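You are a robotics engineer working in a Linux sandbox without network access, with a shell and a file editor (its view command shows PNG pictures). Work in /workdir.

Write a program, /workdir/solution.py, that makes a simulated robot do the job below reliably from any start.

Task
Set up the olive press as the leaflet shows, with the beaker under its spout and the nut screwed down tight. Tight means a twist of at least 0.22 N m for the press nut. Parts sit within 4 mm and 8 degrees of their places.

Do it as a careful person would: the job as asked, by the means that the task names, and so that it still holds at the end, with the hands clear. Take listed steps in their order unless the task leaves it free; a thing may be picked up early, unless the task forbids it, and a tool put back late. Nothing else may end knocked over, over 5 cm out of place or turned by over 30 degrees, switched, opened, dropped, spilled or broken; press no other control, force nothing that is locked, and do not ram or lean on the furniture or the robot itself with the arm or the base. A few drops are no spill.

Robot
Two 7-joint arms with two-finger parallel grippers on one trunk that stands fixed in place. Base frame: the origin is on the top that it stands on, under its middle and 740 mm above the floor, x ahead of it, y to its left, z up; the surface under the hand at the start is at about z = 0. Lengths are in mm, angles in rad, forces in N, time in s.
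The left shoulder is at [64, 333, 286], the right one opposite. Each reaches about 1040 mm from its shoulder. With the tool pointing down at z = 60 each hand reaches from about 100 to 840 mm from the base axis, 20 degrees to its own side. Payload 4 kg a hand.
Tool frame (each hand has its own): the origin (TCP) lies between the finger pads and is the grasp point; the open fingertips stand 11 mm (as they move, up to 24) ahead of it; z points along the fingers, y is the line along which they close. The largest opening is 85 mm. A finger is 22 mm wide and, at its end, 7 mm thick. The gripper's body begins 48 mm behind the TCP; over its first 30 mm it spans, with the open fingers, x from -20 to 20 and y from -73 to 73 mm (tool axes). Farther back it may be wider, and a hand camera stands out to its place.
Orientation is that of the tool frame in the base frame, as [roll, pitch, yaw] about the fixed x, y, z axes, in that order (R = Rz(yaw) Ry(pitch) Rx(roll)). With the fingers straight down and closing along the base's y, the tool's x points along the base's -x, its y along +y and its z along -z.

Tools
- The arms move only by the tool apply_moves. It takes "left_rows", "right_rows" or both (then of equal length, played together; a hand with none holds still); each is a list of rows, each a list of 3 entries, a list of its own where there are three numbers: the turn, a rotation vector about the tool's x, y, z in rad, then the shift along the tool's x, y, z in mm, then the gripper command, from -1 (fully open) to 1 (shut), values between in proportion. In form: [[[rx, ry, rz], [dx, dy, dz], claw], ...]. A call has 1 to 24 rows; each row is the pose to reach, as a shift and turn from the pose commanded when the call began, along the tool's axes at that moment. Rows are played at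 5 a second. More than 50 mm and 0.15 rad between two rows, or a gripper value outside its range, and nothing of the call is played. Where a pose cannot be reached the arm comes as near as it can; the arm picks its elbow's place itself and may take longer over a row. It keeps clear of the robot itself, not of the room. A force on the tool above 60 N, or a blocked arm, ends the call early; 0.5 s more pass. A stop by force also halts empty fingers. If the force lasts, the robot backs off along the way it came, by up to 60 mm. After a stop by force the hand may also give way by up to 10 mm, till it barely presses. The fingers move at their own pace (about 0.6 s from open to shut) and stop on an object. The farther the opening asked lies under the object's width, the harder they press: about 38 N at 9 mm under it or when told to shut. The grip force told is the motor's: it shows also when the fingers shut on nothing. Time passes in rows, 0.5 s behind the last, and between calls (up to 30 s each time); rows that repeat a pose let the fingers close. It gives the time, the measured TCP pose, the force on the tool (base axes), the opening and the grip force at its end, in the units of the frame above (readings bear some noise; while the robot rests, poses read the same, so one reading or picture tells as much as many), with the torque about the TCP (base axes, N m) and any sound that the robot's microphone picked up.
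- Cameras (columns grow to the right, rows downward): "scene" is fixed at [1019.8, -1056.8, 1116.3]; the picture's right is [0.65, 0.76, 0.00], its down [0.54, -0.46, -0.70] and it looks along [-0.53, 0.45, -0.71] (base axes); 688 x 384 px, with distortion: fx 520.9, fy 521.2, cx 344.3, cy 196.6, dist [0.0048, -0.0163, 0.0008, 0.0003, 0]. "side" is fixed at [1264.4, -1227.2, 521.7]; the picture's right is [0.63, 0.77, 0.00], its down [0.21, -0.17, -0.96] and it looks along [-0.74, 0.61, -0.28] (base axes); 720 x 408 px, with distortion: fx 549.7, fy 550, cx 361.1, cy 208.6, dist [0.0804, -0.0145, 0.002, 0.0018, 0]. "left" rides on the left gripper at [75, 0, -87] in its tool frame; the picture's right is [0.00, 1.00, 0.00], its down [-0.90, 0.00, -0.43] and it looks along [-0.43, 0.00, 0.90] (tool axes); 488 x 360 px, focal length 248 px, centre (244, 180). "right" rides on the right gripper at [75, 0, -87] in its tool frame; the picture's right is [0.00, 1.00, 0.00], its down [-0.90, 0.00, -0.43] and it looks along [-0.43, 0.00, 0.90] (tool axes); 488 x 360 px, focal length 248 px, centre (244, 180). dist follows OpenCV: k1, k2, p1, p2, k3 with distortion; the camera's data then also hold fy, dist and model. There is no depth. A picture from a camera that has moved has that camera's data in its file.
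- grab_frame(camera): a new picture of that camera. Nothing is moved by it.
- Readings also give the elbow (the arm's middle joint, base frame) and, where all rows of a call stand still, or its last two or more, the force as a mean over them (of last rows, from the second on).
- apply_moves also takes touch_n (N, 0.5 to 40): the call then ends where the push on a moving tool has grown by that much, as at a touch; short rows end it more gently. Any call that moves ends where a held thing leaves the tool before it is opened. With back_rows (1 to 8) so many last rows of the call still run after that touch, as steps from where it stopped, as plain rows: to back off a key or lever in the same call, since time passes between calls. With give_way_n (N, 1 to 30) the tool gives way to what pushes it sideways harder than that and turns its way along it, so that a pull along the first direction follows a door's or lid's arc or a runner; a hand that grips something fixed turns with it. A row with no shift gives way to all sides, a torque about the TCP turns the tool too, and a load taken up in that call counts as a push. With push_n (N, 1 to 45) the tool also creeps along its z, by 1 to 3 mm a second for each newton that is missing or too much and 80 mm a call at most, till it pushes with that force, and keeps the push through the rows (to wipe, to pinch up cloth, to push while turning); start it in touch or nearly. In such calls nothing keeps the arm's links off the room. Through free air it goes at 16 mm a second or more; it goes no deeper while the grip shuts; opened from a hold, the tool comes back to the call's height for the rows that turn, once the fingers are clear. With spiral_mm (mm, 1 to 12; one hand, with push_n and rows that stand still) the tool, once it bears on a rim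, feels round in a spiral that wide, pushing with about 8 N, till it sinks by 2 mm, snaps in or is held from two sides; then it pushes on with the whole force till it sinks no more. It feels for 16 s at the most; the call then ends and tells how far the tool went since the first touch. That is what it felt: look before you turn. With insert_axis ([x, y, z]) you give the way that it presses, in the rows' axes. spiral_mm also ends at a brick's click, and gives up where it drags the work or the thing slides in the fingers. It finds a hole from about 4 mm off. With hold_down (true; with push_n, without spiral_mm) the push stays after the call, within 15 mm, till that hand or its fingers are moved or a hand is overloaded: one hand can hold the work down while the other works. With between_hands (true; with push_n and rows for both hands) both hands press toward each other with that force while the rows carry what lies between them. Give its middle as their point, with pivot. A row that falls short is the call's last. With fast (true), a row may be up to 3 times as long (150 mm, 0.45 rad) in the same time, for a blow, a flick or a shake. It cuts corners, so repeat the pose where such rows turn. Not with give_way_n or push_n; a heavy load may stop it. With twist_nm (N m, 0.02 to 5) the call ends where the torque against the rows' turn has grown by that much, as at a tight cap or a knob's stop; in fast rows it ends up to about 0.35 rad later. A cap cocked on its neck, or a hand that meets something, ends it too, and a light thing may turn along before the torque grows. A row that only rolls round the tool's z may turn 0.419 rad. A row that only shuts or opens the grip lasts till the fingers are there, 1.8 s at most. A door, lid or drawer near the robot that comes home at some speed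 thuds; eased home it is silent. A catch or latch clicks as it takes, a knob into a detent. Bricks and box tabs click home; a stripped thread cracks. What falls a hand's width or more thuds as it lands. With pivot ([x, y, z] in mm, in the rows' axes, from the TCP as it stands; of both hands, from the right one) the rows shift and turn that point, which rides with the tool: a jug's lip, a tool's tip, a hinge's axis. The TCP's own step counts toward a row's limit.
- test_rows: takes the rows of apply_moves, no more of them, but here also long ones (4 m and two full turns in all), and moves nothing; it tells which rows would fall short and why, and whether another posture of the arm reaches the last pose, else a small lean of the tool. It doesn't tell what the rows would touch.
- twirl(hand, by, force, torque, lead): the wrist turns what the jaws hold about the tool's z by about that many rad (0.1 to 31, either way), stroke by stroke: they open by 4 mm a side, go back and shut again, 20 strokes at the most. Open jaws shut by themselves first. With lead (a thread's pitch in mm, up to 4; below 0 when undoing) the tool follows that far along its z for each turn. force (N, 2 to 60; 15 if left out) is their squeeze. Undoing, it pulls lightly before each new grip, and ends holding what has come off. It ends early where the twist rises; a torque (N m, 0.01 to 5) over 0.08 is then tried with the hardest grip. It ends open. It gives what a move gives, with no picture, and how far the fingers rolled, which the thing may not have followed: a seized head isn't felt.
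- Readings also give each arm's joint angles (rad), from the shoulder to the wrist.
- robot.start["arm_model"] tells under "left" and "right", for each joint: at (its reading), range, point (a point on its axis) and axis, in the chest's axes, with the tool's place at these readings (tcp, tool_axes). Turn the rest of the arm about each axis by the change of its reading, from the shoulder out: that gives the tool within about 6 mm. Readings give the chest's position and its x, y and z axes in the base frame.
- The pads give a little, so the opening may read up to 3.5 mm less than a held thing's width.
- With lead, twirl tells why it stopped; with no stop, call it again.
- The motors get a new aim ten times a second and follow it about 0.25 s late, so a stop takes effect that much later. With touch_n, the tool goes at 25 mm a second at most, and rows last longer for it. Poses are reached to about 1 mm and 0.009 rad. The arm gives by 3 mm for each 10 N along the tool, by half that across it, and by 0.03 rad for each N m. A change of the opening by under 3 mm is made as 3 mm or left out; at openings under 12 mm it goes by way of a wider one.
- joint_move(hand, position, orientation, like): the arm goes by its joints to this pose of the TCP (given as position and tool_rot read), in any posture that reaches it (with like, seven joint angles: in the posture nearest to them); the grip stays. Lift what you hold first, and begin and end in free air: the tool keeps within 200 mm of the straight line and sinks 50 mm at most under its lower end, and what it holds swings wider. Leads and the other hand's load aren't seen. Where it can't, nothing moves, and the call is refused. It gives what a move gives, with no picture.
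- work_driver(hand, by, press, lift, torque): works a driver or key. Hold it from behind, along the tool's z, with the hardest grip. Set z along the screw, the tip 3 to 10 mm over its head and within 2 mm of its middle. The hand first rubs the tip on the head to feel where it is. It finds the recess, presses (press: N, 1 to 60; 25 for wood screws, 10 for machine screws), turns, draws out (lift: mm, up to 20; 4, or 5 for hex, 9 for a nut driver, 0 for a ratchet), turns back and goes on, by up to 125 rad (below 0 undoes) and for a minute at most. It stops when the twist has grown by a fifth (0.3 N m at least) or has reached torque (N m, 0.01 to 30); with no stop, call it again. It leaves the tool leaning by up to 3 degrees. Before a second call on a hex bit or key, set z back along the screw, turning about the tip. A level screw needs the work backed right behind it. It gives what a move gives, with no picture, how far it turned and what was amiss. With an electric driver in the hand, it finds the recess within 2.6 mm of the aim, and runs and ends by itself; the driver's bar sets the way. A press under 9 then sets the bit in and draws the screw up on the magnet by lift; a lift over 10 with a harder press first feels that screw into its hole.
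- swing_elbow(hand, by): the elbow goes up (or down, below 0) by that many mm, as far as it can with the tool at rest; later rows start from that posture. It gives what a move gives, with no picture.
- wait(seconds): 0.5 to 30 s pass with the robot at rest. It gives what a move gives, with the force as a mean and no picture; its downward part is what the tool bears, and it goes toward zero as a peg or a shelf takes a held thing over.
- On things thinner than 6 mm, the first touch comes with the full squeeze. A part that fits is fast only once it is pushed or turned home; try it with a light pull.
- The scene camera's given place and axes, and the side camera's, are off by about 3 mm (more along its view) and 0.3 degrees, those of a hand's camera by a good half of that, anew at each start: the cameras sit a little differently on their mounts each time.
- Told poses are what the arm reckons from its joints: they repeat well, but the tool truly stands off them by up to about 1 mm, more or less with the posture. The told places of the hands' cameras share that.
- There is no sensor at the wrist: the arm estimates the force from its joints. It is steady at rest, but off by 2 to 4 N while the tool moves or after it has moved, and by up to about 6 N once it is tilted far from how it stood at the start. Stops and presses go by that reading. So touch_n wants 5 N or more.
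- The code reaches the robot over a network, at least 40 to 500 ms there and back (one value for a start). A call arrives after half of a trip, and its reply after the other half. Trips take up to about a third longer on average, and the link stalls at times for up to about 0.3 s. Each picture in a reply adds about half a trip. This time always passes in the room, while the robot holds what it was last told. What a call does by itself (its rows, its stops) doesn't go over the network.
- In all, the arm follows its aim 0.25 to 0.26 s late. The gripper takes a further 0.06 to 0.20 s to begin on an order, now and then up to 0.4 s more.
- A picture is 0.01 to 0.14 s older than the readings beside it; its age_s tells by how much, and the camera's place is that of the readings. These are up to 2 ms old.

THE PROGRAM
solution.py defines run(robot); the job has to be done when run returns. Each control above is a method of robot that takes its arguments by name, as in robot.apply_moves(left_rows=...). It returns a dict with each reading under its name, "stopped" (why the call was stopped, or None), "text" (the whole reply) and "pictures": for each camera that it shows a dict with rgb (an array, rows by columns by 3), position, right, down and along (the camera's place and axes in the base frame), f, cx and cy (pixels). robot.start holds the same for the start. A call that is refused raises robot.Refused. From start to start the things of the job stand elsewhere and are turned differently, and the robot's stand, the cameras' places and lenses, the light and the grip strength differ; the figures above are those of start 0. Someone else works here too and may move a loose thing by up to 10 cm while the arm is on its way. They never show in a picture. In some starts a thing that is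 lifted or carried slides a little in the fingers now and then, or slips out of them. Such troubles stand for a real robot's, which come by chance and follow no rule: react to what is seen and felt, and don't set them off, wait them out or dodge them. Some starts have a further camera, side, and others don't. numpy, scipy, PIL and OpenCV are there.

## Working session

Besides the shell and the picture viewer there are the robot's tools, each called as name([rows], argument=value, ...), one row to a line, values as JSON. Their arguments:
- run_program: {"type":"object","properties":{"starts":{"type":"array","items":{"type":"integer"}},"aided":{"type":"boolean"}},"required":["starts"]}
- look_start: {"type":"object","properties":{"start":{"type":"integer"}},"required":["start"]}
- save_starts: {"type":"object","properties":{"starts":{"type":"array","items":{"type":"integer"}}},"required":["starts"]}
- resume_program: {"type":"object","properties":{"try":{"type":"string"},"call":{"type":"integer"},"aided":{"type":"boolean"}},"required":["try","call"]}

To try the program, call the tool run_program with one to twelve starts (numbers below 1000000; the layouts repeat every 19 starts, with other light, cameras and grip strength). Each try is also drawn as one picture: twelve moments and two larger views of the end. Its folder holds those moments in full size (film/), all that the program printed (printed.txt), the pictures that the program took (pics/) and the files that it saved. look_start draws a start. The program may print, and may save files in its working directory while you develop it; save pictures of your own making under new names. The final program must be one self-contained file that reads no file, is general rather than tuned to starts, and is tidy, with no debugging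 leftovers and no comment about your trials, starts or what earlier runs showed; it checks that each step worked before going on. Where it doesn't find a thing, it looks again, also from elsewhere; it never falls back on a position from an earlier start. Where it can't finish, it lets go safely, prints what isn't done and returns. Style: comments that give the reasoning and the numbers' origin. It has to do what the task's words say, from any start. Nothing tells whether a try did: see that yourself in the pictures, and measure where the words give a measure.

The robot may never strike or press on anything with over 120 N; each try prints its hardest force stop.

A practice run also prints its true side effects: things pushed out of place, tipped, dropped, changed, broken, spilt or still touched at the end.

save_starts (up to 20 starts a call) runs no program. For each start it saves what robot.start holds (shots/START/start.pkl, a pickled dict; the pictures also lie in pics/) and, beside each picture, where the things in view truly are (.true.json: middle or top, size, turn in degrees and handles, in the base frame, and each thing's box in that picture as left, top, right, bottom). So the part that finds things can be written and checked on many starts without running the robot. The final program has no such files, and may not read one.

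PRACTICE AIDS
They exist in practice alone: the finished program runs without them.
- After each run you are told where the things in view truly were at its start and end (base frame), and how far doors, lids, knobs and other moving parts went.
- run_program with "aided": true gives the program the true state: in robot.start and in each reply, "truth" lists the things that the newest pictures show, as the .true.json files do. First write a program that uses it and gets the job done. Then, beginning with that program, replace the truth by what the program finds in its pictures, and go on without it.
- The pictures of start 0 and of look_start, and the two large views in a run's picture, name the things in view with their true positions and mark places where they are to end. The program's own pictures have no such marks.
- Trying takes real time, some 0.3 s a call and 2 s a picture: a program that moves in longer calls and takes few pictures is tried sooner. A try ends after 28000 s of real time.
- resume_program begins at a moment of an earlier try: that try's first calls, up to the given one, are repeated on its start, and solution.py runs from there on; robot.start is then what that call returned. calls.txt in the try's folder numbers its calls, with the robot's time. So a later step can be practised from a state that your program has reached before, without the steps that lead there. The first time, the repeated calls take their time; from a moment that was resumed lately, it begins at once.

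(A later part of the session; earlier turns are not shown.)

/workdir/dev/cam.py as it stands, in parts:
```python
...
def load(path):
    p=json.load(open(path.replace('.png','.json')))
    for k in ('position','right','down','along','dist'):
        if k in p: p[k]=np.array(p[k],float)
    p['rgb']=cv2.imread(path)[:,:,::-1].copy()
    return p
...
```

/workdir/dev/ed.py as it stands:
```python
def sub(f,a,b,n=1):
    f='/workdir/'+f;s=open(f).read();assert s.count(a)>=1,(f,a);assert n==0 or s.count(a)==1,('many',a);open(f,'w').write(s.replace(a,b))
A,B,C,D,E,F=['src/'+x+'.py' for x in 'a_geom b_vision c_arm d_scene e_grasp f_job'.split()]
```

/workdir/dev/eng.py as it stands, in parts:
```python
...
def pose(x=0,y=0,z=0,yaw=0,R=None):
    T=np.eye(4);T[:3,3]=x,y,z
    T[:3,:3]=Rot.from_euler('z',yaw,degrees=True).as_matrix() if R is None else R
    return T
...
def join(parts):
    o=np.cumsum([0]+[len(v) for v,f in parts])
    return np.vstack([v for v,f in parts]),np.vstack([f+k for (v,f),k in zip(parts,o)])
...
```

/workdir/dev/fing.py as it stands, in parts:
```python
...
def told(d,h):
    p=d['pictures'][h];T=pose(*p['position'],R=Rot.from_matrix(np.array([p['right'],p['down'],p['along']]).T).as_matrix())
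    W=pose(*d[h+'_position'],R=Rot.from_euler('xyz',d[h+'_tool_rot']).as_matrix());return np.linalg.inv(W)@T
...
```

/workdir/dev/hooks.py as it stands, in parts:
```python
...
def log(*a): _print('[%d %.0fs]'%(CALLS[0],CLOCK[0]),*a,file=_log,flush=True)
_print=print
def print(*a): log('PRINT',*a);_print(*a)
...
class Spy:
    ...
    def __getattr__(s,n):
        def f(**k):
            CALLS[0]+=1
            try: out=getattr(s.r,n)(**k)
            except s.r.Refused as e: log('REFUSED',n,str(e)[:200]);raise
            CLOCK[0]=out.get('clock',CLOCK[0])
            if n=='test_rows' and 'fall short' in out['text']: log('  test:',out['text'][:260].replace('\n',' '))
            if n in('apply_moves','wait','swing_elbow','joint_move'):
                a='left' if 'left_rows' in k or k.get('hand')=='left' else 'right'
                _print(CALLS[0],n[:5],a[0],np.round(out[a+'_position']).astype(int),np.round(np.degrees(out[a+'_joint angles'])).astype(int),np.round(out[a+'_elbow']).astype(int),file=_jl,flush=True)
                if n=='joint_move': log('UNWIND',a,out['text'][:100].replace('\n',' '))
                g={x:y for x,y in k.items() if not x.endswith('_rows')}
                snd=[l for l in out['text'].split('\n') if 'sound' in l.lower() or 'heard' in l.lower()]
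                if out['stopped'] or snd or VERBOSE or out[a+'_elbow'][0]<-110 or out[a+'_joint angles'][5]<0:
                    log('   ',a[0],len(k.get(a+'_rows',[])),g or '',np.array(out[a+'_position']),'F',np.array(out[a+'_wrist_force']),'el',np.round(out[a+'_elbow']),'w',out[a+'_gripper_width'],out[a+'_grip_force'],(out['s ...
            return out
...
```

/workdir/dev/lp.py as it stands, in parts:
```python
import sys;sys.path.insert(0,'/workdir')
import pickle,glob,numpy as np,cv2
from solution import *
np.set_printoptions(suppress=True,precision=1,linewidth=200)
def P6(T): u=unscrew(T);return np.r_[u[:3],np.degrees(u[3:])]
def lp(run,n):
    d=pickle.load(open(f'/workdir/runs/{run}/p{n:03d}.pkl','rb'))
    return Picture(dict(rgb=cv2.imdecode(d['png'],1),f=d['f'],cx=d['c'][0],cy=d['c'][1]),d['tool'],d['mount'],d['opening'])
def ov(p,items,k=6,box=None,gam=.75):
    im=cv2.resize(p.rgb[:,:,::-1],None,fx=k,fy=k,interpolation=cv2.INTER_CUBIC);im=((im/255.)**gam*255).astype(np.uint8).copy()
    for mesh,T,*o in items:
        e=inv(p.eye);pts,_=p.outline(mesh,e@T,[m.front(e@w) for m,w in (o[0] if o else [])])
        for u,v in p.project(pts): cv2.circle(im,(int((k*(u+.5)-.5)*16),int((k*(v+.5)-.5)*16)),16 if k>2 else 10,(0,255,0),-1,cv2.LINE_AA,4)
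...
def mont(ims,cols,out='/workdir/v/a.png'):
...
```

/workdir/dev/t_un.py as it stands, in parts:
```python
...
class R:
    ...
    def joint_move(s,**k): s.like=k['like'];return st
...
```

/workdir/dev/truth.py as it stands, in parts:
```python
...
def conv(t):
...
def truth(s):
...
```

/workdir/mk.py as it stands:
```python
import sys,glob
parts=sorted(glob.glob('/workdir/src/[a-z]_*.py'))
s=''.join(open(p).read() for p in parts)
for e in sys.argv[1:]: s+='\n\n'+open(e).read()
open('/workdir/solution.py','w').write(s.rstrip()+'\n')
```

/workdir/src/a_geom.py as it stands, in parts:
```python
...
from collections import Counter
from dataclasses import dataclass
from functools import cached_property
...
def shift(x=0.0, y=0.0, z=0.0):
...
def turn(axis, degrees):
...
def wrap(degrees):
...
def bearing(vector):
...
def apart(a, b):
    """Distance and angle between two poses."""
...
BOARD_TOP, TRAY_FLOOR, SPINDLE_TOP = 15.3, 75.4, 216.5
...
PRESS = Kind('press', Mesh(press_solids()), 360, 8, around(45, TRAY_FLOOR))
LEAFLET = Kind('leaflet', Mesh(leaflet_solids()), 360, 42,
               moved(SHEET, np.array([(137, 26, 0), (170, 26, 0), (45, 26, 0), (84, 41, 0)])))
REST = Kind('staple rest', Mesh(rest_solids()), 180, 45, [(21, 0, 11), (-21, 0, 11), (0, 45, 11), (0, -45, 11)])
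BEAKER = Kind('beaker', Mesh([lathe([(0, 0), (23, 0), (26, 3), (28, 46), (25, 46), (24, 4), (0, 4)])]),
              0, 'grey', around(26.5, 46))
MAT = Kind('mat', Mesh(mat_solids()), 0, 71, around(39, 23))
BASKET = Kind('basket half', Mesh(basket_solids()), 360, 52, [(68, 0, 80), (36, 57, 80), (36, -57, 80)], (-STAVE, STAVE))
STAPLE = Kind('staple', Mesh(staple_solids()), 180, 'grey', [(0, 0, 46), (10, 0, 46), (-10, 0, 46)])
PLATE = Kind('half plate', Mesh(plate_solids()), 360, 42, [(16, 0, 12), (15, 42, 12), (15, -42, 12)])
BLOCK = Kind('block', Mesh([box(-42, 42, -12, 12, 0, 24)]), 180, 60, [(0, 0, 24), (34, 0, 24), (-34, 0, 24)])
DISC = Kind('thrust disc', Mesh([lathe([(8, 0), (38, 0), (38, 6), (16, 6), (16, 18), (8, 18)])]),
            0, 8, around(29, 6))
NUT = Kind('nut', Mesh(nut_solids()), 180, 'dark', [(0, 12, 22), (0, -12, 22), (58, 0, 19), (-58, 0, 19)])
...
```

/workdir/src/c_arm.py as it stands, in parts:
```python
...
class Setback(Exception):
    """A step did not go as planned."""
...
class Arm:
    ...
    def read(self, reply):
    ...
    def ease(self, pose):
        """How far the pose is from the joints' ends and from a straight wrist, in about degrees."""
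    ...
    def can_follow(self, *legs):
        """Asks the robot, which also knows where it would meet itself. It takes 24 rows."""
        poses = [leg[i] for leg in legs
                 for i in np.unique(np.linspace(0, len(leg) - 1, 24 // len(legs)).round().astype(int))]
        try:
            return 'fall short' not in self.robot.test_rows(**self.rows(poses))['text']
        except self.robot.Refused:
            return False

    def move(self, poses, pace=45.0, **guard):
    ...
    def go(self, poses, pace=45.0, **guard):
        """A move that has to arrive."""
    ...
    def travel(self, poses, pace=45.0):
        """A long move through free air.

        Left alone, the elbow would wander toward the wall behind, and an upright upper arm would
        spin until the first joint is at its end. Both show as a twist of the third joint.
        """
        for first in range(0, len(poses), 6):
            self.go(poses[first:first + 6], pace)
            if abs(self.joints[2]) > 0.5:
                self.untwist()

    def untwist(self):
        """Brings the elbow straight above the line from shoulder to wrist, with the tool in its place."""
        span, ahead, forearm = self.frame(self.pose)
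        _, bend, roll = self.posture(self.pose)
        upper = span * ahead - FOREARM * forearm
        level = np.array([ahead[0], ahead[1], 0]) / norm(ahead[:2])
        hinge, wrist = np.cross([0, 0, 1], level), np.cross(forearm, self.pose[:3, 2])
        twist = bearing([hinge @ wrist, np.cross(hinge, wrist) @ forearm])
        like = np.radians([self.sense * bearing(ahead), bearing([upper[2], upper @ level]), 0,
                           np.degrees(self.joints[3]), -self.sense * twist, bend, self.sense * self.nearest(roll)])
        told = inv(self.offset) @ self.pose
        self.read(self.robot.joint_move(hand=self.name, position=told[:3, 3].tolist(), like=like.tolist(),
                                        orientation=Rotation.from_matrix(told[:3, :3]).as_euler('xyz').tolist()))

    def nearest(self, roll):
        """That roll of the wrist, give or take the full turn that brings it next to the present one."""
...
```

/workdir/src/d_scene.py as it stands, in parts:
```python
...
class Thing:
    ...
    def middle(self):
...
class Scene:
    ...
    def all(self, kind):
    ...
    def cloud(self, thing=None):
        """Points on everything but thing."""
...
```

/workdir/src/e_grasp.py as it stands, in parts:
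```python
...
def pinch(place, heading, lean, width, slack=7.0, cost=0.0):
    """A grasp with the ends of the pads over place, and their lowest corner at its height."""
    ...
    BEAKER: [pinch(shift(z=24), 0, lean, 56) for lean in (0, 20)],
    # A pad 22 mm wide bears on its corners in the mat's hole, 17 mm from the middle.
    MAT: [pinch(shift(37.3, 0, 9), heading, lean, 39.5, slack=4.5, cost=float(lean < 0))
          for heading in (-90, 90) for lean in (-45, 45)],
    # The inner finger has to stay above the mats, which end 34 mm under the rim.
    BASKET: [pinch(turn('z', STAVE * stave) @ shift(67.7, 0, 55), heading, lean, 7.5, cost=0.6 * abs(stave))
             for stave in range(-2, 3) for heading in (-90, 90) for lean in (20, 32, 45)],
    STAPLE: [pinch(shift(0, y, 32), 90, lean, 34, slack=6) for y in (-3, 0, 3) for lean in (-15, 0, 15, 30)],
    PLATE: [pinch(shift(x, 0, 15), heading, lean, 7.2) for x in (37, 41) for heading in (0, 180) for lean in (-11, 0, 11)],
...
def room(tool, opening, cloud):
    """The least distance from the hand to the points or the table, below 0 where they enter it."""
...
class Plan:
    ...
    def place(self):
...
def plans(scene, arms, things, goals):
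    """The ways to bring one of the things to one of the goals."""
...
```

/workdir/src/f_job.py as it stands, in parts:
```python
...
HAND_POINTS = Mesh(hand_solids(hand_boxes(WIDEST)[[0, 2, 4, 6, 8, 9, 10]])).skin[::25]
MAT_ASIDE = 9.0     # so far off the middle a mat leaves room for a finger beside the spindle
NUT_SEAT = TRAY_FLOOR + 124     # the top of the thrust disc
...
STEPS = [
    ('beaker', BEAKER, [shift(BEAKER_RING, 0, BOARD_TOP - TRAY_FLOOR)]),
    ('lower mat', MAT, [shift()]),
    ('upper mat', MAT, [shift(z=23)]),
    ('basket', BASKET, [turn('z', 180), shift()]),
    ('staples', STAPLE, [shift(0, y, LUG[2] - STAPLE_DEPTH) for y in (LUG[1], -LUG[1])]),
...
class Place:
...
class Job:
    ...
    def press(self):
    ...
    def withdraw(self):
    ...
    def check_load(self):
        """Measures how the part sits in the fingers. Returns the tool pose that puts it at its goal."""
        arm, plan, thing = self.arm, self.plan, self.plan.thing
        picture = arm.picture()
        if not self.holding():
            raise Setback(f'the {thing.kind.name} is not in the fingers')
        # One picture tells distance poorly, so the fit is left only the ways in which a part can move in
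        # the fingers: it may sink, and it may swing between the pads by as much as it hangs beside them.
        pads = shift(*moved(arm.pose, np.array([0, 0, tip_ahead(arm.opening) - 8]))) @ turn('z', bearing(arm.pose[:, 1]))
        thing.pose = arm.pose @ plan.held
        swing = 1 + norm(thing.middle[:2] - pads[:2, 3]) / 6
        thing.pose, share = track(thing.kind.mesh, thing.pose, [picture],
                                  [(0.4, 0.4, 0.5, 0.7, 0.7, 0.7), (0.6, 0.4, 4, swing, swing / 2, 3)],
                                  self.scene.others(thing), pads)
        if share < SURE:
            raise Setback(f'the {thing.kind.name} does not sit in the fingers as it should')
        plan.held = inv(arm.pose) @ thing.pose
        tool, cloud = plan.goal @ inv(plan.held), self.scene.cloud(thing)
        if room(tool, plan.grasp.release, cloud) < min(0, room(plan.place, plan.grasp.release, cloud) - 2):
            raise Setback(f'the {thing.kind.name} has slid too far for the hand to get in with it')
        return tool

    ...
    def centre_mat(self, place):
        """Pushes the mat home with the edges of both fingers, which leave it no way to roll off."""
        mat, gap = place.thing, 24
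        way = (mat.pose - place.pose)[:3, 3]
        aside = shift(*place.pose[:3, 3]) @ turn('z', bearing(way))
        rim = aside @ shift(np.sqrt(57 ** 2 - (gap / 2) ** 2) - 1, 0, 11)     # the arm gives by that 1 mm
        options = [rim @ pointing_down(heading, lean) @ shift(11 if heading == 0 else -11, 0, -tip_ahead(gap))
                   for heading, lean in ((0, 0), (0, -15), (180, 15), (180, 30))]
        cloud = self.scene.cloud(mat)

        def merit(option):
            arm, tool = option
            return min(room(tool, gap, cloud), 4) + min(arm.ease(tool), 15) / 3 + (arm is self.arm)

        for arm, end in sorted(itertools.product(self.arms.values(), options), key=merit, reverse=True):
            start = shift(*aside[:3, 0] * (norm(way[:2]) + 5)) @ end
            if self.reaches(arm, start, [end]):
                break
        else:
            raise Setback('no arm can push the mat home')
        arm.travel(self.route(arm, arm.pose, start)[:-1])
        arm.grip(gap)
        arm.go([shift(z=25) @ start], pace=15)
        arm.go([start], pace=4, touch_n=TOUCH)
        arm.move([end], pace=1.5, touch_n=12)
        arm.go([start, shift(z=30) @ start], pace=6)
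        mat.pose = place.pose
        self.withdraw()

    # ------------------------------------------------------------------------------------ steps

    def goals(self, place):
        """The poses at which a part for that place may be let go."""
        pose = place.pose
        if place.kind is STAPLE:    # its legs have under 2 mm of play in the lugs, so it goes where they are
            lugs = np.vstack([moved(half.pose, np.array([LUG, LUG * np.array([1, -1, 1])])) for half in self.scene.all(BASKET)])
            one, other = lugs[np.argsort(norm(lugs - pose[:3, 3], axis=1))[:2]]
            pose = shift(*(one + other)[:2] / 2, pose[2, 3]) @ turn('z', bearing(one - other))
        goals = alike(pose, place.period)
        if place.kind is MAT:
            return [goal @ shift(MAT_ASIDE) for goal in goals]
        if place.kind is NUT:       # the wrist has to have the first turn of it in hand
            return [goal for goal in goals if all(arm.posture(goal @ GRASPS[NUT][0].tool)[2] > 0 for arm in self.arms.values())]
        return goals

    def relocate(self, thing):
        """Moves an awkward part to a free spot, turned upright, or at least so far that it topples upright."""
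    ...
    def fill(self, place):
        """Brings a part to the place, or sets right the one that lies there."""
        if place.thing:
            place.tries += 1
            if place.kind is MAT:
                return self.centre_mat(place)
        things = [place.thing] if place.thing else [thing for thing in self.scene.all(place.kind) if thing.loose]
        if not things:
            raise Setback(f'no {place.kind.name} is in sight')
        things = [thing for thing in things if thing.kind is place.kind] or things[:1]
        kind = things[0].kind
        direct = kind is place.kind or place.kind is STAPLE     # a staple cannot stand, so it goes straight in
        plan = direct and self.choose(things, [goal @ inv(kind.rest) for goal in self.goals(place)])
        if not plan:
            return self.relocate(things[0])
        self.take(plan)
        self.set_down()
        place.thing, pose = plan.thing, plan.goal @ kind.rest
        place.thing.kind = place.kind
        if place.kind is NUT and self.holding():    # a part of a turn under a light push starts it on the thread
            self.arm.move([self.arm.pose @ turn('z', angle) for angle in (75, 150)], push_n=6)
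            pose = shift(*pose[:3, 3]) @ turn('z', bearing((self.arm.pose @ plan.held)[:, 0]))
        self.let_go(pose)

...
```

```bash
cd /workdir; export OMP_NUM_THREADS=1; export PYTHONPATH=$PYTHONPATH:dev; python3 - <<'E'
from ed import *
sub(E,'''    # A pad 22 mm wide bears on its corners in the mat's hole, 17 mm from the middle.
    MAT: [pinch(shift(37.3, 0, 9), heading, lean, 39.5, slack=4.5, cost=float(lean < 0))
          for heading in (-90, 90) for lean in (-45, 45)],
''','''    # The inner pad bears on its edges in the mat's hole, 15 mm from the middle, and any more lean would
    # wedge the mat out. The hand clears the spindle best if that stands 33 degrees off the pads' line.
    MAT: [pinch(turn('z', 33 * side) @ shift(36.2, 0, 4.5), 90 * side * camera, 30 * camera, 41.6, slack=6)
          for side in (-1, 1) for camera in (-1, 1)],
''')
sub(F,"MAT_ASIDE = 9.0     # so far","MAT_ASIDE = 11.0    # so far")
sub(F,'''        if place.kind is MAT:
            return [goal @ shift(MAT_ASIDE) for goal in goals]
''','''        if place.kind is MAT:       # the hand can push it home only from the side away from its own column
            away = bearing(pose[:3, 3] - self.arms['right'].shoulder)
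            return [goal @ shift(MAT_ASIDE) for goal in goals if abs(wrap(bearing(goal[:, 0]) - away)) < 65]
''')
sub(F,"(0.6, 0.4, 4, swing, swing / 2, 3)","(0.6, 0.4, 4, swing, 0.8 * swing, 3)")
sub(F,'''            if place.kind is MAT:
                return self.centre_mat(place)
''','''            if place.kind is MAT and self.centre_mat(place):
                return
''')
sub(F,"            raise Setback('no arm can push the mat home')\n","            return False\n")
sub(F,'''        mat.pose = place.pose
        self.withdraw()
''','''        mat.pose = place.pose
        self.withdraw()
        return True
''')
sub(F,"which leave it no way to roll off.\"\"\"","which leave it no way to roll off.\n\n        Tells whether a hand could get behind it.\n        \"\"\"")
sub(F,'''        if not plan:
            return self.relocate(things[0])
''','''        if not plan:
            self.relocate(things[0])
            return
''')
sub(C,"for first in range(0, len(poses), 6):\n            self.go(poses[first:first + 6], pace)","for first in range(0, len(poses), 5):\n            self.go(poses[first:first + 5], pace)")
sub(C,"self.sense * self.nearest(roll)])","self.sense * np.clip(self.nearest(roll), -170, 170)])")
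sub(C,'''        self.read(self.robot.joint_move(hand=self.name, position=told[:3, 3].tolist(), like=like.tolist(),
                                        orientation=Rotation.from_matrix(told[:3, :3]).as_euler('xyz').tolist()))
''','''        with suppress(self.robot.Refused):      # then the twist is what keeps the arm off the robot
            self.read(self.robot.joint_move(hand=self.name, position=told[:3, 3].tolist(), like=like.tolist(),
                                            orientation=Rotation.from_matrix(told[:3, :3]).as_euler('xyz').tolist()))
''')
sub(A,"from dataclasses","from contextlib import suppress\nfrom dataclasses")
sub('dev/hooks.py',"                if n=='joint_move': log('UNWIND',a,out['text'][:100].replace('\\n',' '))\n","")
sub('dev/hooks.py',"_print(CALLS[0],n[:5],a[0],","_print(CALLS[0],n[:5],a[0],'%.1f'%CLOCK[0],")
E
python3 mk.py; cat > dev/t_plan.py <<'E'
from lp import *
from truth import truth
import time,types
K=dict(beaker=BEAKER,mat=MAT,basket=BASKET,plate=PLATE,block=BLOCK,disc=DISC,nut=NUT,rest=REST,leaflet=LEAFLET,press=PRESS,staple=STAPLE)
def mkjob(s):
    st=pickle.load(open(f'/workdir/shots/{s}/start.pkl','rb'));j=Job(types.SimpleNamespace(start=st));sc=j.scene
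    for n,T in truth(s):
        T=T@shift(98) if n=='leaflet' else T
        if not any(t.kind is K[n] and apart(t.pose,T)[0]<5 for t in sc.things): sc.things.append(Thing(K[n],T))
    sc.things.append(Thing(PRESS,shift(245,-350 if min(t.pose[1,3] for t in sc.all(BLOCK))<-165 else -300)));return j
if __name__=='__main__':
  for s in map(int,sys.argv[1:]):
    j=mkjob(s);sc=j.scene;line=[];t0=time.time()
    for name,k,poses in STEPS:
      for g in poses:
        pc=Place(k,j.press@shift(z=TRAY_FLOOR)@g);th=[t for t in sc.all(k) if t.loose]
        if not th: line.append('none');continue
        pls=plans(sc,j.arms.values(),th,j.goals(pc))
        if not pls: line.append("NOPLAN "+k.name+str(th[0].pose[:2,3]));th[0].pose=pc.pose;th[0].loose=False;continue
        pl=max(pls,key=lambda p:p.merit);c=sc.cloud(pl.thing);G=pl.grasp
        line.append('%s:%s n%d l%d r%.0f/%.1f e%d/%d'%(k.name[-5:],pl.arm.name[0],len(pls),round(np.degrees(np.arcsin(G.tool[2,0]))),room(pl.pick,G.opening,c),room(pl.place,G.release,c),pl.arm.ease(pl.pick),pl.arm.ease(pl.place)))
        pl.thing.pose=pc.pose;pl.thing.loose=False
    print(s,j.press[1,3],'%.0fs'%(time.time()-t0),' | '.join(line))
E
python3 dev/t_plan.py 0 1 2 5; python3 mk.py dev/hooks.py
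```

```text
0 -300.0 4s eaker:r n8 l0 r20/19.6 e15/6 | mat:r n32 l-30 r19/2.9 e43/39 | mat:r n16 l-30 r19/3.3 e34/40 |  half:l n7 l32 r20/9.0 e20/30 |  half:r n1 l20 r20/10.4 e7/24 | taple:r n63 l-15 r10/3.0 e25/26 | taple:r n39 l30 r9/5.5 e8/14 | plate:l n16 l11 r20/8.7 e27/20 | plate:r n4 l-11 r20/12.4 e20/29 | block:r n6 l-25 r20/2.7 e30/43 | block:r n4 l-25 r20/2.4 e48/42 | block:l n16 l25 r12/3.9 e30/20 | block:r n10 l-25 r6/3.4 e31/30 |  disc:r n4 l0 r20/11.3 e18/17 | nut:r n4 l0 r18/13.0 e23/23
1 -300.0 4s eaker:r n8 l0 r20/19.6 e11/6 | mat:r n32 l-30 r19/2.9 e39/39 | mat:r n16 l-30 r19/3.3 e32/40 |  half:l n6 l32 r20/9.0 e12/30 |  half:r n2 l20 r20/10.4 e6/24 | taple:r n54 l-15 r10/3.0 e27/26 | taple:r n30 l-15 r9/3.0 e22/16 | plate:l n16 l11 r20/8.7 e26/20 | plate:r n4 l-11 r20/12.4 e20/29 | block:r n7 l-25 r20/2.7 e38/43 | block:r n5 l-25 r20/2.4 e46/42 | block:r n24 l-25 r20/3.9 e47/18 | block:r n11 l-25 r7/3.4 e37/30 |  disc:r n4 l0 r20/11.3 e15/17 | nut:r n4 l0 r18/13.0 e27/23
2 -300.0 4s eaker:r n8 l20 r20/12.1 e25/5 | mat:r n32 l-30 r19/2.9 e41/39 | mat:r n16 l-30 r19/3.3 e32/40 |  half:l n8 l20 r20/9.3 e11/26 |  half:r n3 l20 r20/10.4 e10/24 | taple:r n69 l0 r8/5.4 e9/14 | taple:r n43 l30 r9/5.5 e8/14 | plate:l n16 l11 r20/8.7 e18/20 | plate:r n4 l0 r20/10.1 e29/14 | block:r n7 l-25 r19/2.7 e41/43 | block:r n6 l-25 r6/2.4 e11/42 | block:l n26 l25 r4/3.9 e17/20 | block:r n16 l-25 r20/3.4 e46/30 |  disc:r n4 l0 r20/11.3 e15/17 | nut:r n4 l0 r18/13.0 e23/23
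5 -300.0 4s eaker:r n8 l0 r20/19.6 e18/6 | mat:r n32 l-30 r19/2.9 e42/39 | mat:r n16 l-30 r19/3.3 e26/40 |  half:l n5 l32 r20/9.0 e17/30 |  half:r n3 l20 r20/10.4 e7/24 | taple:r n54 l-15 r10/3.0 e26/26 | taple:r n30 l-15 r10/3.0 e21/16 | plate:l n16 l11 r20/8.7 e25/20 | plate:r n4 l-11 r20/12.4 e12/29 | block:r n6 l-25 r15/2.7 e40/43 | block:r n5 l-25 r13/2.4 e42/42 | block:r n24 l-25 r20/3.9 e46/18 | block:r n12 l-25 r20/3.4 e39/30 |  disc:r n4 l0 r20/11.3 e9/17 | nut:r n4 l0 r18/13.0 e23/23
```

```bash
cd /workdir; export OMP_NUM_THREADS=1; export PYTHONPATH=$PYTHONPATH:dev; python3 - <<'E'
from ed import *
sub(E,"    STAPLE: [pinch(shift(0, y, 32), 90, lean, 34, slack=6) for y in (-3, 0, 3) for lean in (-15, 0, 15, 30)],",
"    # The higher the camera, the less it sees of the staple's legs.\n    STAPLE: [pinch(shift(0, y, 32), 90, lean, 34, slack=6, cost=lean / 20) for y in (-3, 0, 3) for lean in (-15, 0, 15, 30)],")
E
python3 mk.py dev/hooks.py
```

```text
(no output)
```

run_program(starts=[55,56,57,58,59,60,61,63])

```text
start 55: the program ran to its end; ended at 1261 s after 805 calls; force stops 0; side effects: none; picture: runs/020_start55/film.png
truly, at the start (base frame, mm): oil beaker middle [179.0, -700.0, 23.0], turned 81.0 degrees; filled press mat middle [437.0, -497.0, 12.0], turned 99.0 degrees; filled press mat middle [413.0, -711.0, 12.0], turned 110.0 degrees; basket half middle [189.0, -525.0, 40.0], turned 91.0 degrees; basket staple middle [303.0, -570.0, 37.0], turned 82.0 degrees; half plate middle [455.0, -95.0, 16.0], turned 73.0 degrees; basket half middle [143.0, -48.0, 40.0], turned 63.0 degrees; basket staple middle [311.0, -515.0, 37.0], turned 82.0 degrees; half plate middle [438.0, 71.0, 16.0], turned 84.0 degrees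; press block middle [351.0, -143.0, 12.0], turned 93.0 degrees; press block middle [275.0, -75.0, 12.0], turned 86.0 degrees; press block middle [287.0, -9.0, 12.0], turned 88.0 degrees; press block middle [325.0, 38.0, 12.0], turned 84.0 degrees; thrust disc middle [276.0, -724.0, 9.0], turned 79.0 degrees; press nut middle [147.0, 126.0, 11.0], turned 159.0 degrees; leaflet middle [35.0, -674.0, 133.0], turned 90.0 degrees
truly, at the end (base frame, mm): oil beaker middle [373.0, -300.0, 39.0], turned 81.0 degrees; filled press mat middle [245.0, -302.0, 110.0], turned 85.0 degrees; filled press mat middle [245.0, -299.0, 87.0], turned -43.0 degrees; basket half middle [282.0, -299.0, 115.0], turned -90.0 degrees; basket staple middle [244.0, -217.0, 140.0], turned -90.0 degrees; half plate middle [213.0, -300.0, 137.0], turned 90.0 degrees; basket half middle [206.0, -299.0, 115.0], turned 90.0 degrees; basket staple middle [245.0, -382.0, 140.0], turned 91.0 degrees; half plate middle [276.0, -300.0, 137.0], turned -90.0 degrees; press block middle [247.0, -269.0, 145.0], turned 90.0 degrees; press block middle [246.0, -331.0, 145.0], turned 90.0 degrees; press block middle [214.0, -297.0, 169.0], turned 0.0 degrees; press block middle [277.0, -298.0, 169.0], turned -180.0 degrees; thrust disc middle [245.0, -300.0, 190.0], turned -56.0 degrees; press nut middle [245.0, -300.0, 210.0], turned -26.0 degrees; staple rest middle [307.0, -543.0, 20.0], turned 82.0 degrees
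Setback: the mat catches on something.
Setback: the right arm did not arrive (stopped in row 7 (right hand): the force on the tool changed by as much as was asked; the commanded pose now lies on the row's line, as far along as the tool got).
The press is set up and its nut is tight.

start 56: the program ran to its end; ended at 1296 s after 814 calls; force stops 0; side effects: none; picture: runs/020_start56/film.png
truly, at the start (base frame, mm): oil beaker middle [194.0, -757.0, 23.0], turned 65.0 degrees; filled press mat middle [443.0, -569.0, 12.0], turned 93.0 degrees; filled press mat middle [440.0, -715.0, 12.0], turned 94.0 degrees; basket half middle [200.0, -591.0, 40.0], turned 78.0 degrees; basket staple middle [314.0, -593.0, 37.0], turned 92.0 degrees; half plate middle [431.0, -133.0, 16.0], turned 88.0 degrees; basket half middle [118.0, -127.0, 40.0], turned 109.0 degrees; basket staple middle [312.0, -537.0, 37.0], turned 92.0 degrees; half plate middle [443.0, 23.0, 16.0], turned 89.0 degrees; press block middle [339.0, -179.0, 12.0], turned 100.0 degrees; press block middle [267.0, -118.0, 12.0], turned 95.0 degrees; press block middle [309.0, -67.0, 12.0], turned 91.0 degrees; press block middle [312.0, 12.0, 12.0], turned 76.0 degrees; thrust disc middle [291.0, -771.0, 9.0], turned 87.0 degrees; press nut middle [166.0, 42.0, 11.0], turned -171.0 degrees; staple rest middle [313.0, -565.0, 20.0], turned 92.0 degrees
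truly, at the end (base frame, mm): oil beaker middle [374.0, -350.0, 39.0], turned -130.0 degrees; filled press mat middle [245.0, -350.0, 87.0], turned 16.0 degrees; filled press mat middle [245.0, -349.0, 110.0], turned 59.0 degrees; basket half middle [207.0, -350.0, 115.0], turned 90.0 degrees; basket staple middle [244.0, -267.0, 140.0], turned -90.0 degrees; half plate middle [276.0, -350.0, 137.0], turned -90.0 degrees; basket half middle [282.0, -350.0, 115.0], turned -90.0 degrees; basket staple middle [246.0, -432.0, 140.0], turned 91.0 degrees; half plate middle [214.0, -350.0, 137.0], turned 90.0 degrees; press block middle [247.0, -319.0, 145.0], turned 90.0 degrees; press block middle [214.0, -351.0, 169.0], turned 1.0 degrees; press block middle [276.0, -349.0, 169.0], turned -180.0 degrees; press block middle [246.0, -381.0, 145.0], turned 91.0 degrees; thrust disc middle [245.0, -350.0, 190.0], turned 93.0 degrees; press nut middle [245.0, -350.0, 210.0], turned 139.0 degrees; staple rest middle [313.0, -565.0, 20.0], turned 92.0 degrees
Setback: the right arm did not arrive (stopped in row 6 (right hand): the held thing left the tool; the commanded pose is now the measured one).
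Setback: the right arm did not arrive (stopped in row 7 (right hand): the held thing left the tool; the commanded pose is now the measured one).
Setback: the right arm did not arrive (stopped in row 5 (right hand): the held thing left the tool; the commanded pose is now the measured one).
Setback: the right arm did not arrive (stopped in row 7 (right hand): the held thing left the tool; the commanded pose is now the measured one).
The press is set up and its nut is tight.

start 57: the program ran to its end; ended at 1641 s after 820 calls; force stops 0; side effects: none; picture: runs/020_start57/film.png
truly, at the start (base frame, mm): oil beaker middle [157.0, -734.0, 23.0], turned 96.0 degrees; filled press mat middle [413.0, -501.0, 12.0], turned 94.0 degrees; filled press mat middle [419.0, -711.0, 12.0], turned 91.0 degrees; basket half middle [174.0, -525.0, 40.0], turned 78.0 degrees; basket staple middle [299.0, -530.0, 37.0], turned 88.0 degrees; half plate middle [450.0, -103.0, 16.0], turned 102.0 degrees; basket half middle [139.0, -81.0, 40.0], turned 78.0 degrees; basket staple middle [301.0, -474.0, 37.0], turned 88.0 degrees; half plate middle [463.0, 68.0, 16.0], turned 90.0 degrees; press block middle [261.0, -149.0, 12.0], turned 90.0 degrees; press block middle [293.0, -98.0, 12.0], turned 101.0 degrees; press block middle [259.0, -23.0, 12.0], turned 72.0 degrees; press block middle [320.0, 36.0, 12.0], turned 90.0 degrees; thrust disc middle [283.0, -729.0, 9.0], turned 103.0 degrees; press nut middle [291.0, 111.0, 11.0], turned -150.0 degrees; staple rest middle [300.0, -502.0, 20.0], turned 88.0 degrees
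truly, at the end (base frame, mm): oil beaker middle [374.0, -300.0, 39.0], turned -143.0 degrees; filled press mat middle [245.0, -291.0, 110.0], turned 89.0 degrees; filled press mat middle [244.0, -305.0, 87.0], turned -66.0 degrees; basket half middle [282.0, -298.0, 115.0], turned -90.0 degrees; basket staple middle [245.0, -217.0, 140.0], turned -89.0 degrees; half plate middle [211.0, -297.0, 137.0], turned 87.0 degrees; basket half middle [207.0, -300.0, 115.0], turned 90.0 degrees; basket staple middle [245.0, -381.0, 140.0], turned 89.0 degrees; half plate middle [275.0, -298.0, 137.0], turned -89.0 degrees; press block middle [275.0, -299.0, 169.0], turned 180.0 degrees; press block middle [240.0, -326.0, 145.0], turned 85.0 degrees; press block middle [247.0, -264.0, 145.0], turned 92.0 degrees; press block middle [213.0, -299.0, 169.0], turned -180.0 degrees; thrust disc middle [245.0, -300.0, 190.0], turned 88.0 degrees; press nut middle [245.0, -300.0, 210.0], turned 162.0 degrees
Setback: the mat catches on something.
Setback: the right arm did not arrive (stopped in row 7 (right hand): the force on the tool changed by as much as was asked; the commanded pose now lies on the row's line, as far along as the tool got).
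The press is set up and its nut is tight.

start 58: the program ran to its end; ended at 1330 s after 820 calls; force stops 0; side effects: none; picture: runs/020_start58/film.png
truly, at the start (base frame, mm): oil beaker middle [183.0, -697.0, 23.0], turned 90.0 degrees; filled press mat middle [428.0, -511.0, 12.0], turned 106.0 degrees; filled press mat middle [439.0, -688.0, 12.0], turned 97.0 degrees; basket half middle [206.0, -525.0, 40.0], turned 91.0 degrees; basket staple middle [302.0, -522.0, 37.0], turned 105.0 degrees; half plate middle [466.0, -98.0, 16.0], turned 97.0 degrees; basket half middle [155.0, -71.0, 40.0], turned 93.0 degrees; basket staple middle [288.0, -467.0, 37.0], turned 105.0 degrees; half plate middle [445.0, 58.0, 16.0], turned 85.0 degrees; press block middle [335.0, -157.0, 12.0], turned 80.0 degrees; press block middle [309.0, -80.0, 12.0], turned 86.0 degrees; press block middle [325.0, -18.0, 12.0], turned 93.0 degrees; press block middle [269.0, 41.0, 12.0], turned 111.0 degrees; thrust disc middle [279.0, -705.0, 9.0], turned 83.0 degrees; press nut middle [286.0, 148.0, 11.0], turned 172.0 degrees; staple rest middle [295.0, -495.0, 20.0], turned 105.0 degrees
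truly, at the end (base frame, mm): oil beaker middle [373.0, -300.0, 39.0], turned -105.0 degrees; filled press mat middle [247.0, -299.0, 110.0], turned 137.0 degrees; filled press mat middle [246.0, -300.0, 87.0], turned 167.0 degrees; basket half middle [283.0, -298.0, 115.0], turned -89.0 degrees; basket staple middle [243.0, -216.0, 140.0], turned -91.0 degrees; half plate middle [213.0, -301.0, 137.0], turned 90.0 degrees; basket half middle [207.0, -299.0, 115.0], turned 91.0 degrees; basket staple middle [246.0, -381.0, 140.0], turned 90.0 degrees; half plate middle [276.0, -300.0, 137.0], turned -90.0 degrees; press block middle [276.0, -298.0, 169.0], turned -180.0 degrees; press block middle [246.0, -269.0, 145.0], turned 90.0 degrees; press block middle [214.0, -298.0, 169.0], turned -180.0 degrees; press block middle [247.0, -331.0, 145.0], turned 90.0 degrees; thrust disc middle [245.0, -300.0, 190.0], turned -141.0 degrees; press nut middle [245.0, -300.0, 210.0], turned -17.0 degrees
Setback: the mat catches on something.
Setback: the mat has slid too far for the hand to get in with it.
Setback: the right arm did not arrive (stopped in row 7 (right hand): the held thing left the tool; the commanded pose is now the measured one).
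The press is set up and its nut is tight.

start 59: the program ran to its end; ended at 1274 s after 747 calls; force stops 0; side effects: none; picture: runs/020_start59/film.png
truly, at the start (base frame, mm): oil beaker middle [183.0, -680.0, 23.0], turned 94.0 degrees; filled press mat middle [427.0, -505.0, 12.0], turned 91.0 degrees; filled press mat middle [425.0, -668.0, 12.0], turned 108.0 degrees; basket half middle [216.0, -516.0, 40.0], turned 84.0 degrees; basket staple middle [310.0, -533.0, 37.0], turned 91.0 degrees; half plate middle [431.0, -98.0, 16.0], turned 80.0 degrees; basket half middle [185.0, -45.0, 40.0], turned 67.0 degrees; basket staple middle [309.0, -477.0, 37.0], turned 91.0 degrees; half plate middle [423.0, 73.0, 16.0], turned 94.0 degrees; press block middle [316.0, -136.0, 12.0], turned 112.0 degrees; press block middle [311.0, -69.0, 12.0], turned 96.0 degrees; press block middle [329.0, -23.0, 12.0], turned 92.0 degrees; press block middle [320.0, 24.0, 12.0], turned 88.0 degrees; thrust disc middle [287.0, -696.0, 9.0], turned 70.0 degrees; press nut middle [299.0, 106.0, 11.0], turned 165.0 degrees; staple rest middle [310.0, -505.0, 20.0], turned 91.0 degrees
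truly, at the end (base frame, mm): oil beaker middle [373.0, -299.0, 39.0], turned 67.0 degrees; filled press mat middle [246.0, -301.0, 110.0], turned 76.0 degrees; filled press mat middle [246.0, -300.0, 87.0], turned -56.0 degrees; basket half middle [283.0, -301.0, 115.0], turned -90.0 degrees; basket staple middle [245.0, -218.0, 140.0], turned -91.0 degrees; half plate middle [214.0, -300.0, 137.0], turned 90.0 degrees; basket half middle [208.0, -300.0, 115.0], turned 90.0 degrees; basket staple middle [246.0, -382.0, 140.0], turned -92.0 degrees; half plate middle [276.0, -300.0, 137.0], turned -90.0 degrees; press block middle [246.0, -269.0, 145.0], turned 90.0 degrees; press block middle [213.0, -300.0, 169.0], turned 1.0 degrees; press block middle [276.0, -299.0, 169.0], turned 180.0 degrees; press block middle [245.0, -331.0, 145.0], turned -90.0 degrees; thrust disc middle [246.0, -300.0, 190.0], turned -3.0 degrees; press nut middle [245.0, -300.0, 210.0], turned 151.0 degrees
Setback: the mat catches on something.
The press is set up and its nut is tight.

start 60: the program ran to its end; ended at 1752 s after 987 calls; force stops 0; side effects: none; picture: runs/020_start60/film.png
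truly, at the start (base frame, mm): oil beaker middle [159.0, -725.0, 23.0], turned 84.0 degrees; filled press mat middle [434.0, -498.0, 12.0], turned 96.0 degrees; filled press mat middle [397.0, -698.0, 12.0], turned 88.0 degrees; basket half middle [171.0, -544.0, 40.0], turned 97.0 degrees; basket staple middle [298.0, -572.0, 37.0], turned 102.0 degrees; half plate middle [456.0, -106.0, 16.0], turned 84.0 degrees; basket half middle [86.0, -171.0, 40.0], turned 82.0 degrees; basket staple middle [287.0, -517.0, 37.0], turned 102.0 degrees; half plate middle [352.0, 127.0, 16.0], turned 91.0 degrees; press block middle [323.0, -140.0, 12.0], turned 101.0 degrees; press block middle [266.0, -78.0, 12.0], turned 77.0 degrees; press block middle [276.0, -18.0, 12.0], turned 89.0 degrees; press block middle [334.0, 27.0, 12.0], turned 95.0 degrees; thrust disc middle [276.0, -685.0, 9.0], turned 89.0 degrees; press nut middle [184.0, 100.0, 11.0], turned 164.0 degrees; leaflet middle [-31.0, -628.0, 133.0], turned 96.0 degrees
truly, at the end (base frame, mm): oil beaker middle [375.0, -299.0, 39.0], turned -49.0 degrees; filled press mat middle [246.0, -301.0, 87.0], turned 97.0 degrees; filled press mat middle [246.0, -300.0, 110.0], turned 74.0 degrees; basket half middle [283.0, -301.0, 115.0], turned -90.0 degrees; basket staple middle [246.0, -218.0, 140.0], turned -93.0 degrees; half plate middle [212.0, -301.0, 137.0], turned 90.0 degrees; basket half middle [208.0, -299.0, 115.0], turned 90.0 degrees; basket staple middle [246.0, -383.0, 140.0], turned -95.0 degrees; half plate middle [276.0, -299.0, 137.0], turned -90.0 degrees; press block middle [323.0, -140.0, 12.0], turned 101.0 degrees; press block middle [266.0, -78.0, 12.0], turned 77.0 degrees; press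 block middle [276.0, -18.0, 12.0], turned 89.0 degrees; press block middle [334.0, 27.0, 12.0], turned 95.0 degrees; thrust disc middle [276.0, -685.0, 9.0], turned 89.0 degrees; press nut middle [184.0, 100.0, 11.0], turned 164.0 degrees; staple rest middle [292.0, -545.0, 20.0], turned 102.0 degrees
Setback: the mat catches on something.
Setback: the left arm did not arrive (stopped in row 7 (left hand): the held thing left the tool; the commanded pose is now the measured one).
Setback: no half plate is in sight.
Setback: no half plate is in sight.
Setback: no half plate is in sight.
Setback: no half plate is in sight.
Setback: no half plate is in sight.
Setback: no half plate is in sight.
Setback: no half plate is in sight.
Stopped: the half plate could not be brought to its place. Not done: half plates, lower blocks, upper blocks, thrust disc, nut, tightening.

start 61: the program ran to its end; ended at 1431 s after 722 calls; force stops 0; side effects: none; picture: runs/020_start61/film.png
truly, at the start (base frame, mm): oil beaker middle [185.0, -732.0, 23.0], turned 84.0 degrees; filled press mat middle [419.0, -526.0, 12.0], turned 85.0 degrees; filled press mat middle [443.0, -667.0, 12.0], turned 92.0 degrees; basket half middle [194.0, -523.0, 40.0], turned 89.0 degrees; basket staple middle [308.0, -529.0, 37.0], turned 102.0 degrees; half plate middle [445.0, -97.0, 16.0], turned 96.0 degrees; basket half middle [197.0, -73.0, 40.0], turned 74.0 degrees; basket staple middle [296.0, -474.0, 37.0], turned 102.0 degrees; half plate middle [450.0, 54.0, 16.0], turned 91.0 degrees; press block middle [340.0, -139.0, 12.0], turned 104.0 degrees; press block middle [331.0, -77.0, 12.0], turned 88.0 degrees; press block middle [322.0, -14.0, 12.0],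 turned 96.0 degrees; press block middle [325.0, 37.0, 12.0], turned 82.0 degrees; thrust disc middle [293.0, -636.0, 9.0], turned 104.0 degrees; press nut middle [247.0, 105.0, 11.0], turned 163.0 degrees; leaflet middle [11.0, -696.0, 133.0], turned 97.0 degrees
truly, at the end (base frame, mm): oil beaker middle [374.0, -300.0, 39.0], turned 85.0 degrees; filled press mat middle [246.0, -300.0, 110.0], turned 71.0 degrees; filled press mat middle [246.0, -298.0, 87.0], turned -73.0 degrees; basket half middle [283.0, -300.0, 115.0], turned -90.0 degrees; basket staple middle [245.0, -216.0, 140.0], turned -91.0 degrees; half plate middle [214.0, -299.0, 137.0], turned 91.0 degrees; basket half middle [207.0, -299.0, 115.0], turned 90.0 degrees; basket staple middle [245.0, -382.0, 140.0], turned 90.0 degrees; half plate middle [276.0, -300.0, 137.0], turned -90.0 degrees; press block middle [246.0, -331.0, 145.0], turned 90.0 degrees; press block middle [246.0, -269.0, 145.0], turned 90.0 degrees; press block middle [214.0, -301.0, 169.0], turned 1.0 degrees; press block middle [276.0, -298.0, 169.0], turned -180.0 degrees; thrust disc middle [246.0, -300.0, 190.0], turned -75.0 degrees; press nut middle [245.0, -300.0, 210.0], turned 155.0 degrees
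Setback: the mat catches on something.
The press is set up and its nut is tight.

start 63: the program ran to its end; ended at 639 s after 385 calls; force stops 0; side effects: none; picture: runs/020_start63/film.png
truly, at the start (base frame, mm): oil beaker middle [171.0, -681.0, 23.0], turned 79.0 degrees; filled press mat middle [428.0, -492.0, 12.0], turned 97.0 degrees; filled press mat middle [431.0, -673.0, 12.0], turned 92.0 degrees; basket half middle [185.0, -530.0, 40.0], turned 85.0 degrees; basket staple middle [286.0, -573.0, 37.0], turned 97.0 degrees; half plate middle [448.0, -102.0, 16.0], turned 94.0 degrees; basket half middle [141.0, -104.0, 40.0], turned 61.0 degrees; basket staple middle [280.0, -518.0, 37.0], turned 97.0 degrees; half plate middle [454.0, 91.0, 16.0], turned 92.0 degrees; press block middle [319.0, -134.0, 12.0], turned 72.0 degrees; press block middle [299.0, -66.0, 12.0], turned 81.0 degrees; press block middle [302.0, -7.0, 12.0], turned 91.0 degrees; press block middle [303.0, 47.0, 12.0], turned 92.0 degrees; thrust disc middle [273.0, -718.0, 9.0], turned 101.0 degrees; press nut middle [293.0, 108.0, 11.0], turned 166.0 degrees; staple rest middle [283.0, -545.0, 20.0], turned 97.0 degrees
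truly, at the end (base frame, mm): oil beaker middle [374.0, -300.0, 39.0], turned 81.0 degrees; filled press mat middle [255.0, -300.0, 87.0], turned 100.0 degrees; filled press mat middle [431.0, -673.0, 12.0], turned 92.0 degrees; basket half middle [185.0, -530.0, 40.0], turned 85.0 degrees; basket staple middle [286.0, -573.0, 37.0], turned 97.0 degrees; half plate middle [448.0, -102.0, 16.0], turned 94.0 degrees; basket half middle [141.0, -104.0, 40.0], turned 61.0 degrees; basket staple middle [280.0, -518.0, 37.0], turned 97.0 degrees; half plate middle [454.0, 91.0, 16.0], turned 92.0 degrees; press block middle [319.0, -134.0, 12.0], turned 72.0 degrees; press block middle [299.0, -66.0, 12.0], turned 81.0 degrees; press block middle [302.0, -7.0, 12.0], turned 91.0 degrees; press block middle [303.0, 47.0, 12.0], turned 92.0 degrees; thrust disc middle [273.0, -718.0, 9.0], turned 101.0 degrees; press nut middle [293.0, 108.0, 11.0], turned 166.0 degrees; staple rest middle [283.0, -545.0, 20.0], turned 97.0 degrees
Setback: the beaker is not in the fingers.
Setback: the mat catches on something.
Setback: the right arm did not arrive (stopped in row 7 (right hand): the force on the tool changed by as much as was asked; the commanded pose now lies on the row's line, as far along as the tool got).
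Setback: the right arm did not arrive (stopped in row 7 (right hand): the force on the tool changed by as much as was asked; the commanded pose now lies on the row's line, as far along as the tool got).
Setback: the right arm did not arrive (stopped in row 7 (right hand): the force on the tool changed by as much as was asked; the commanded pose now lies on the row's line, as far along as the tool got).
Stopped: the mat could not be brought to its place. Not done: lower mat, upper mat, basket, staples, half plates, lower blocks, upper blocks, thrust disc, nut, tightening.
```

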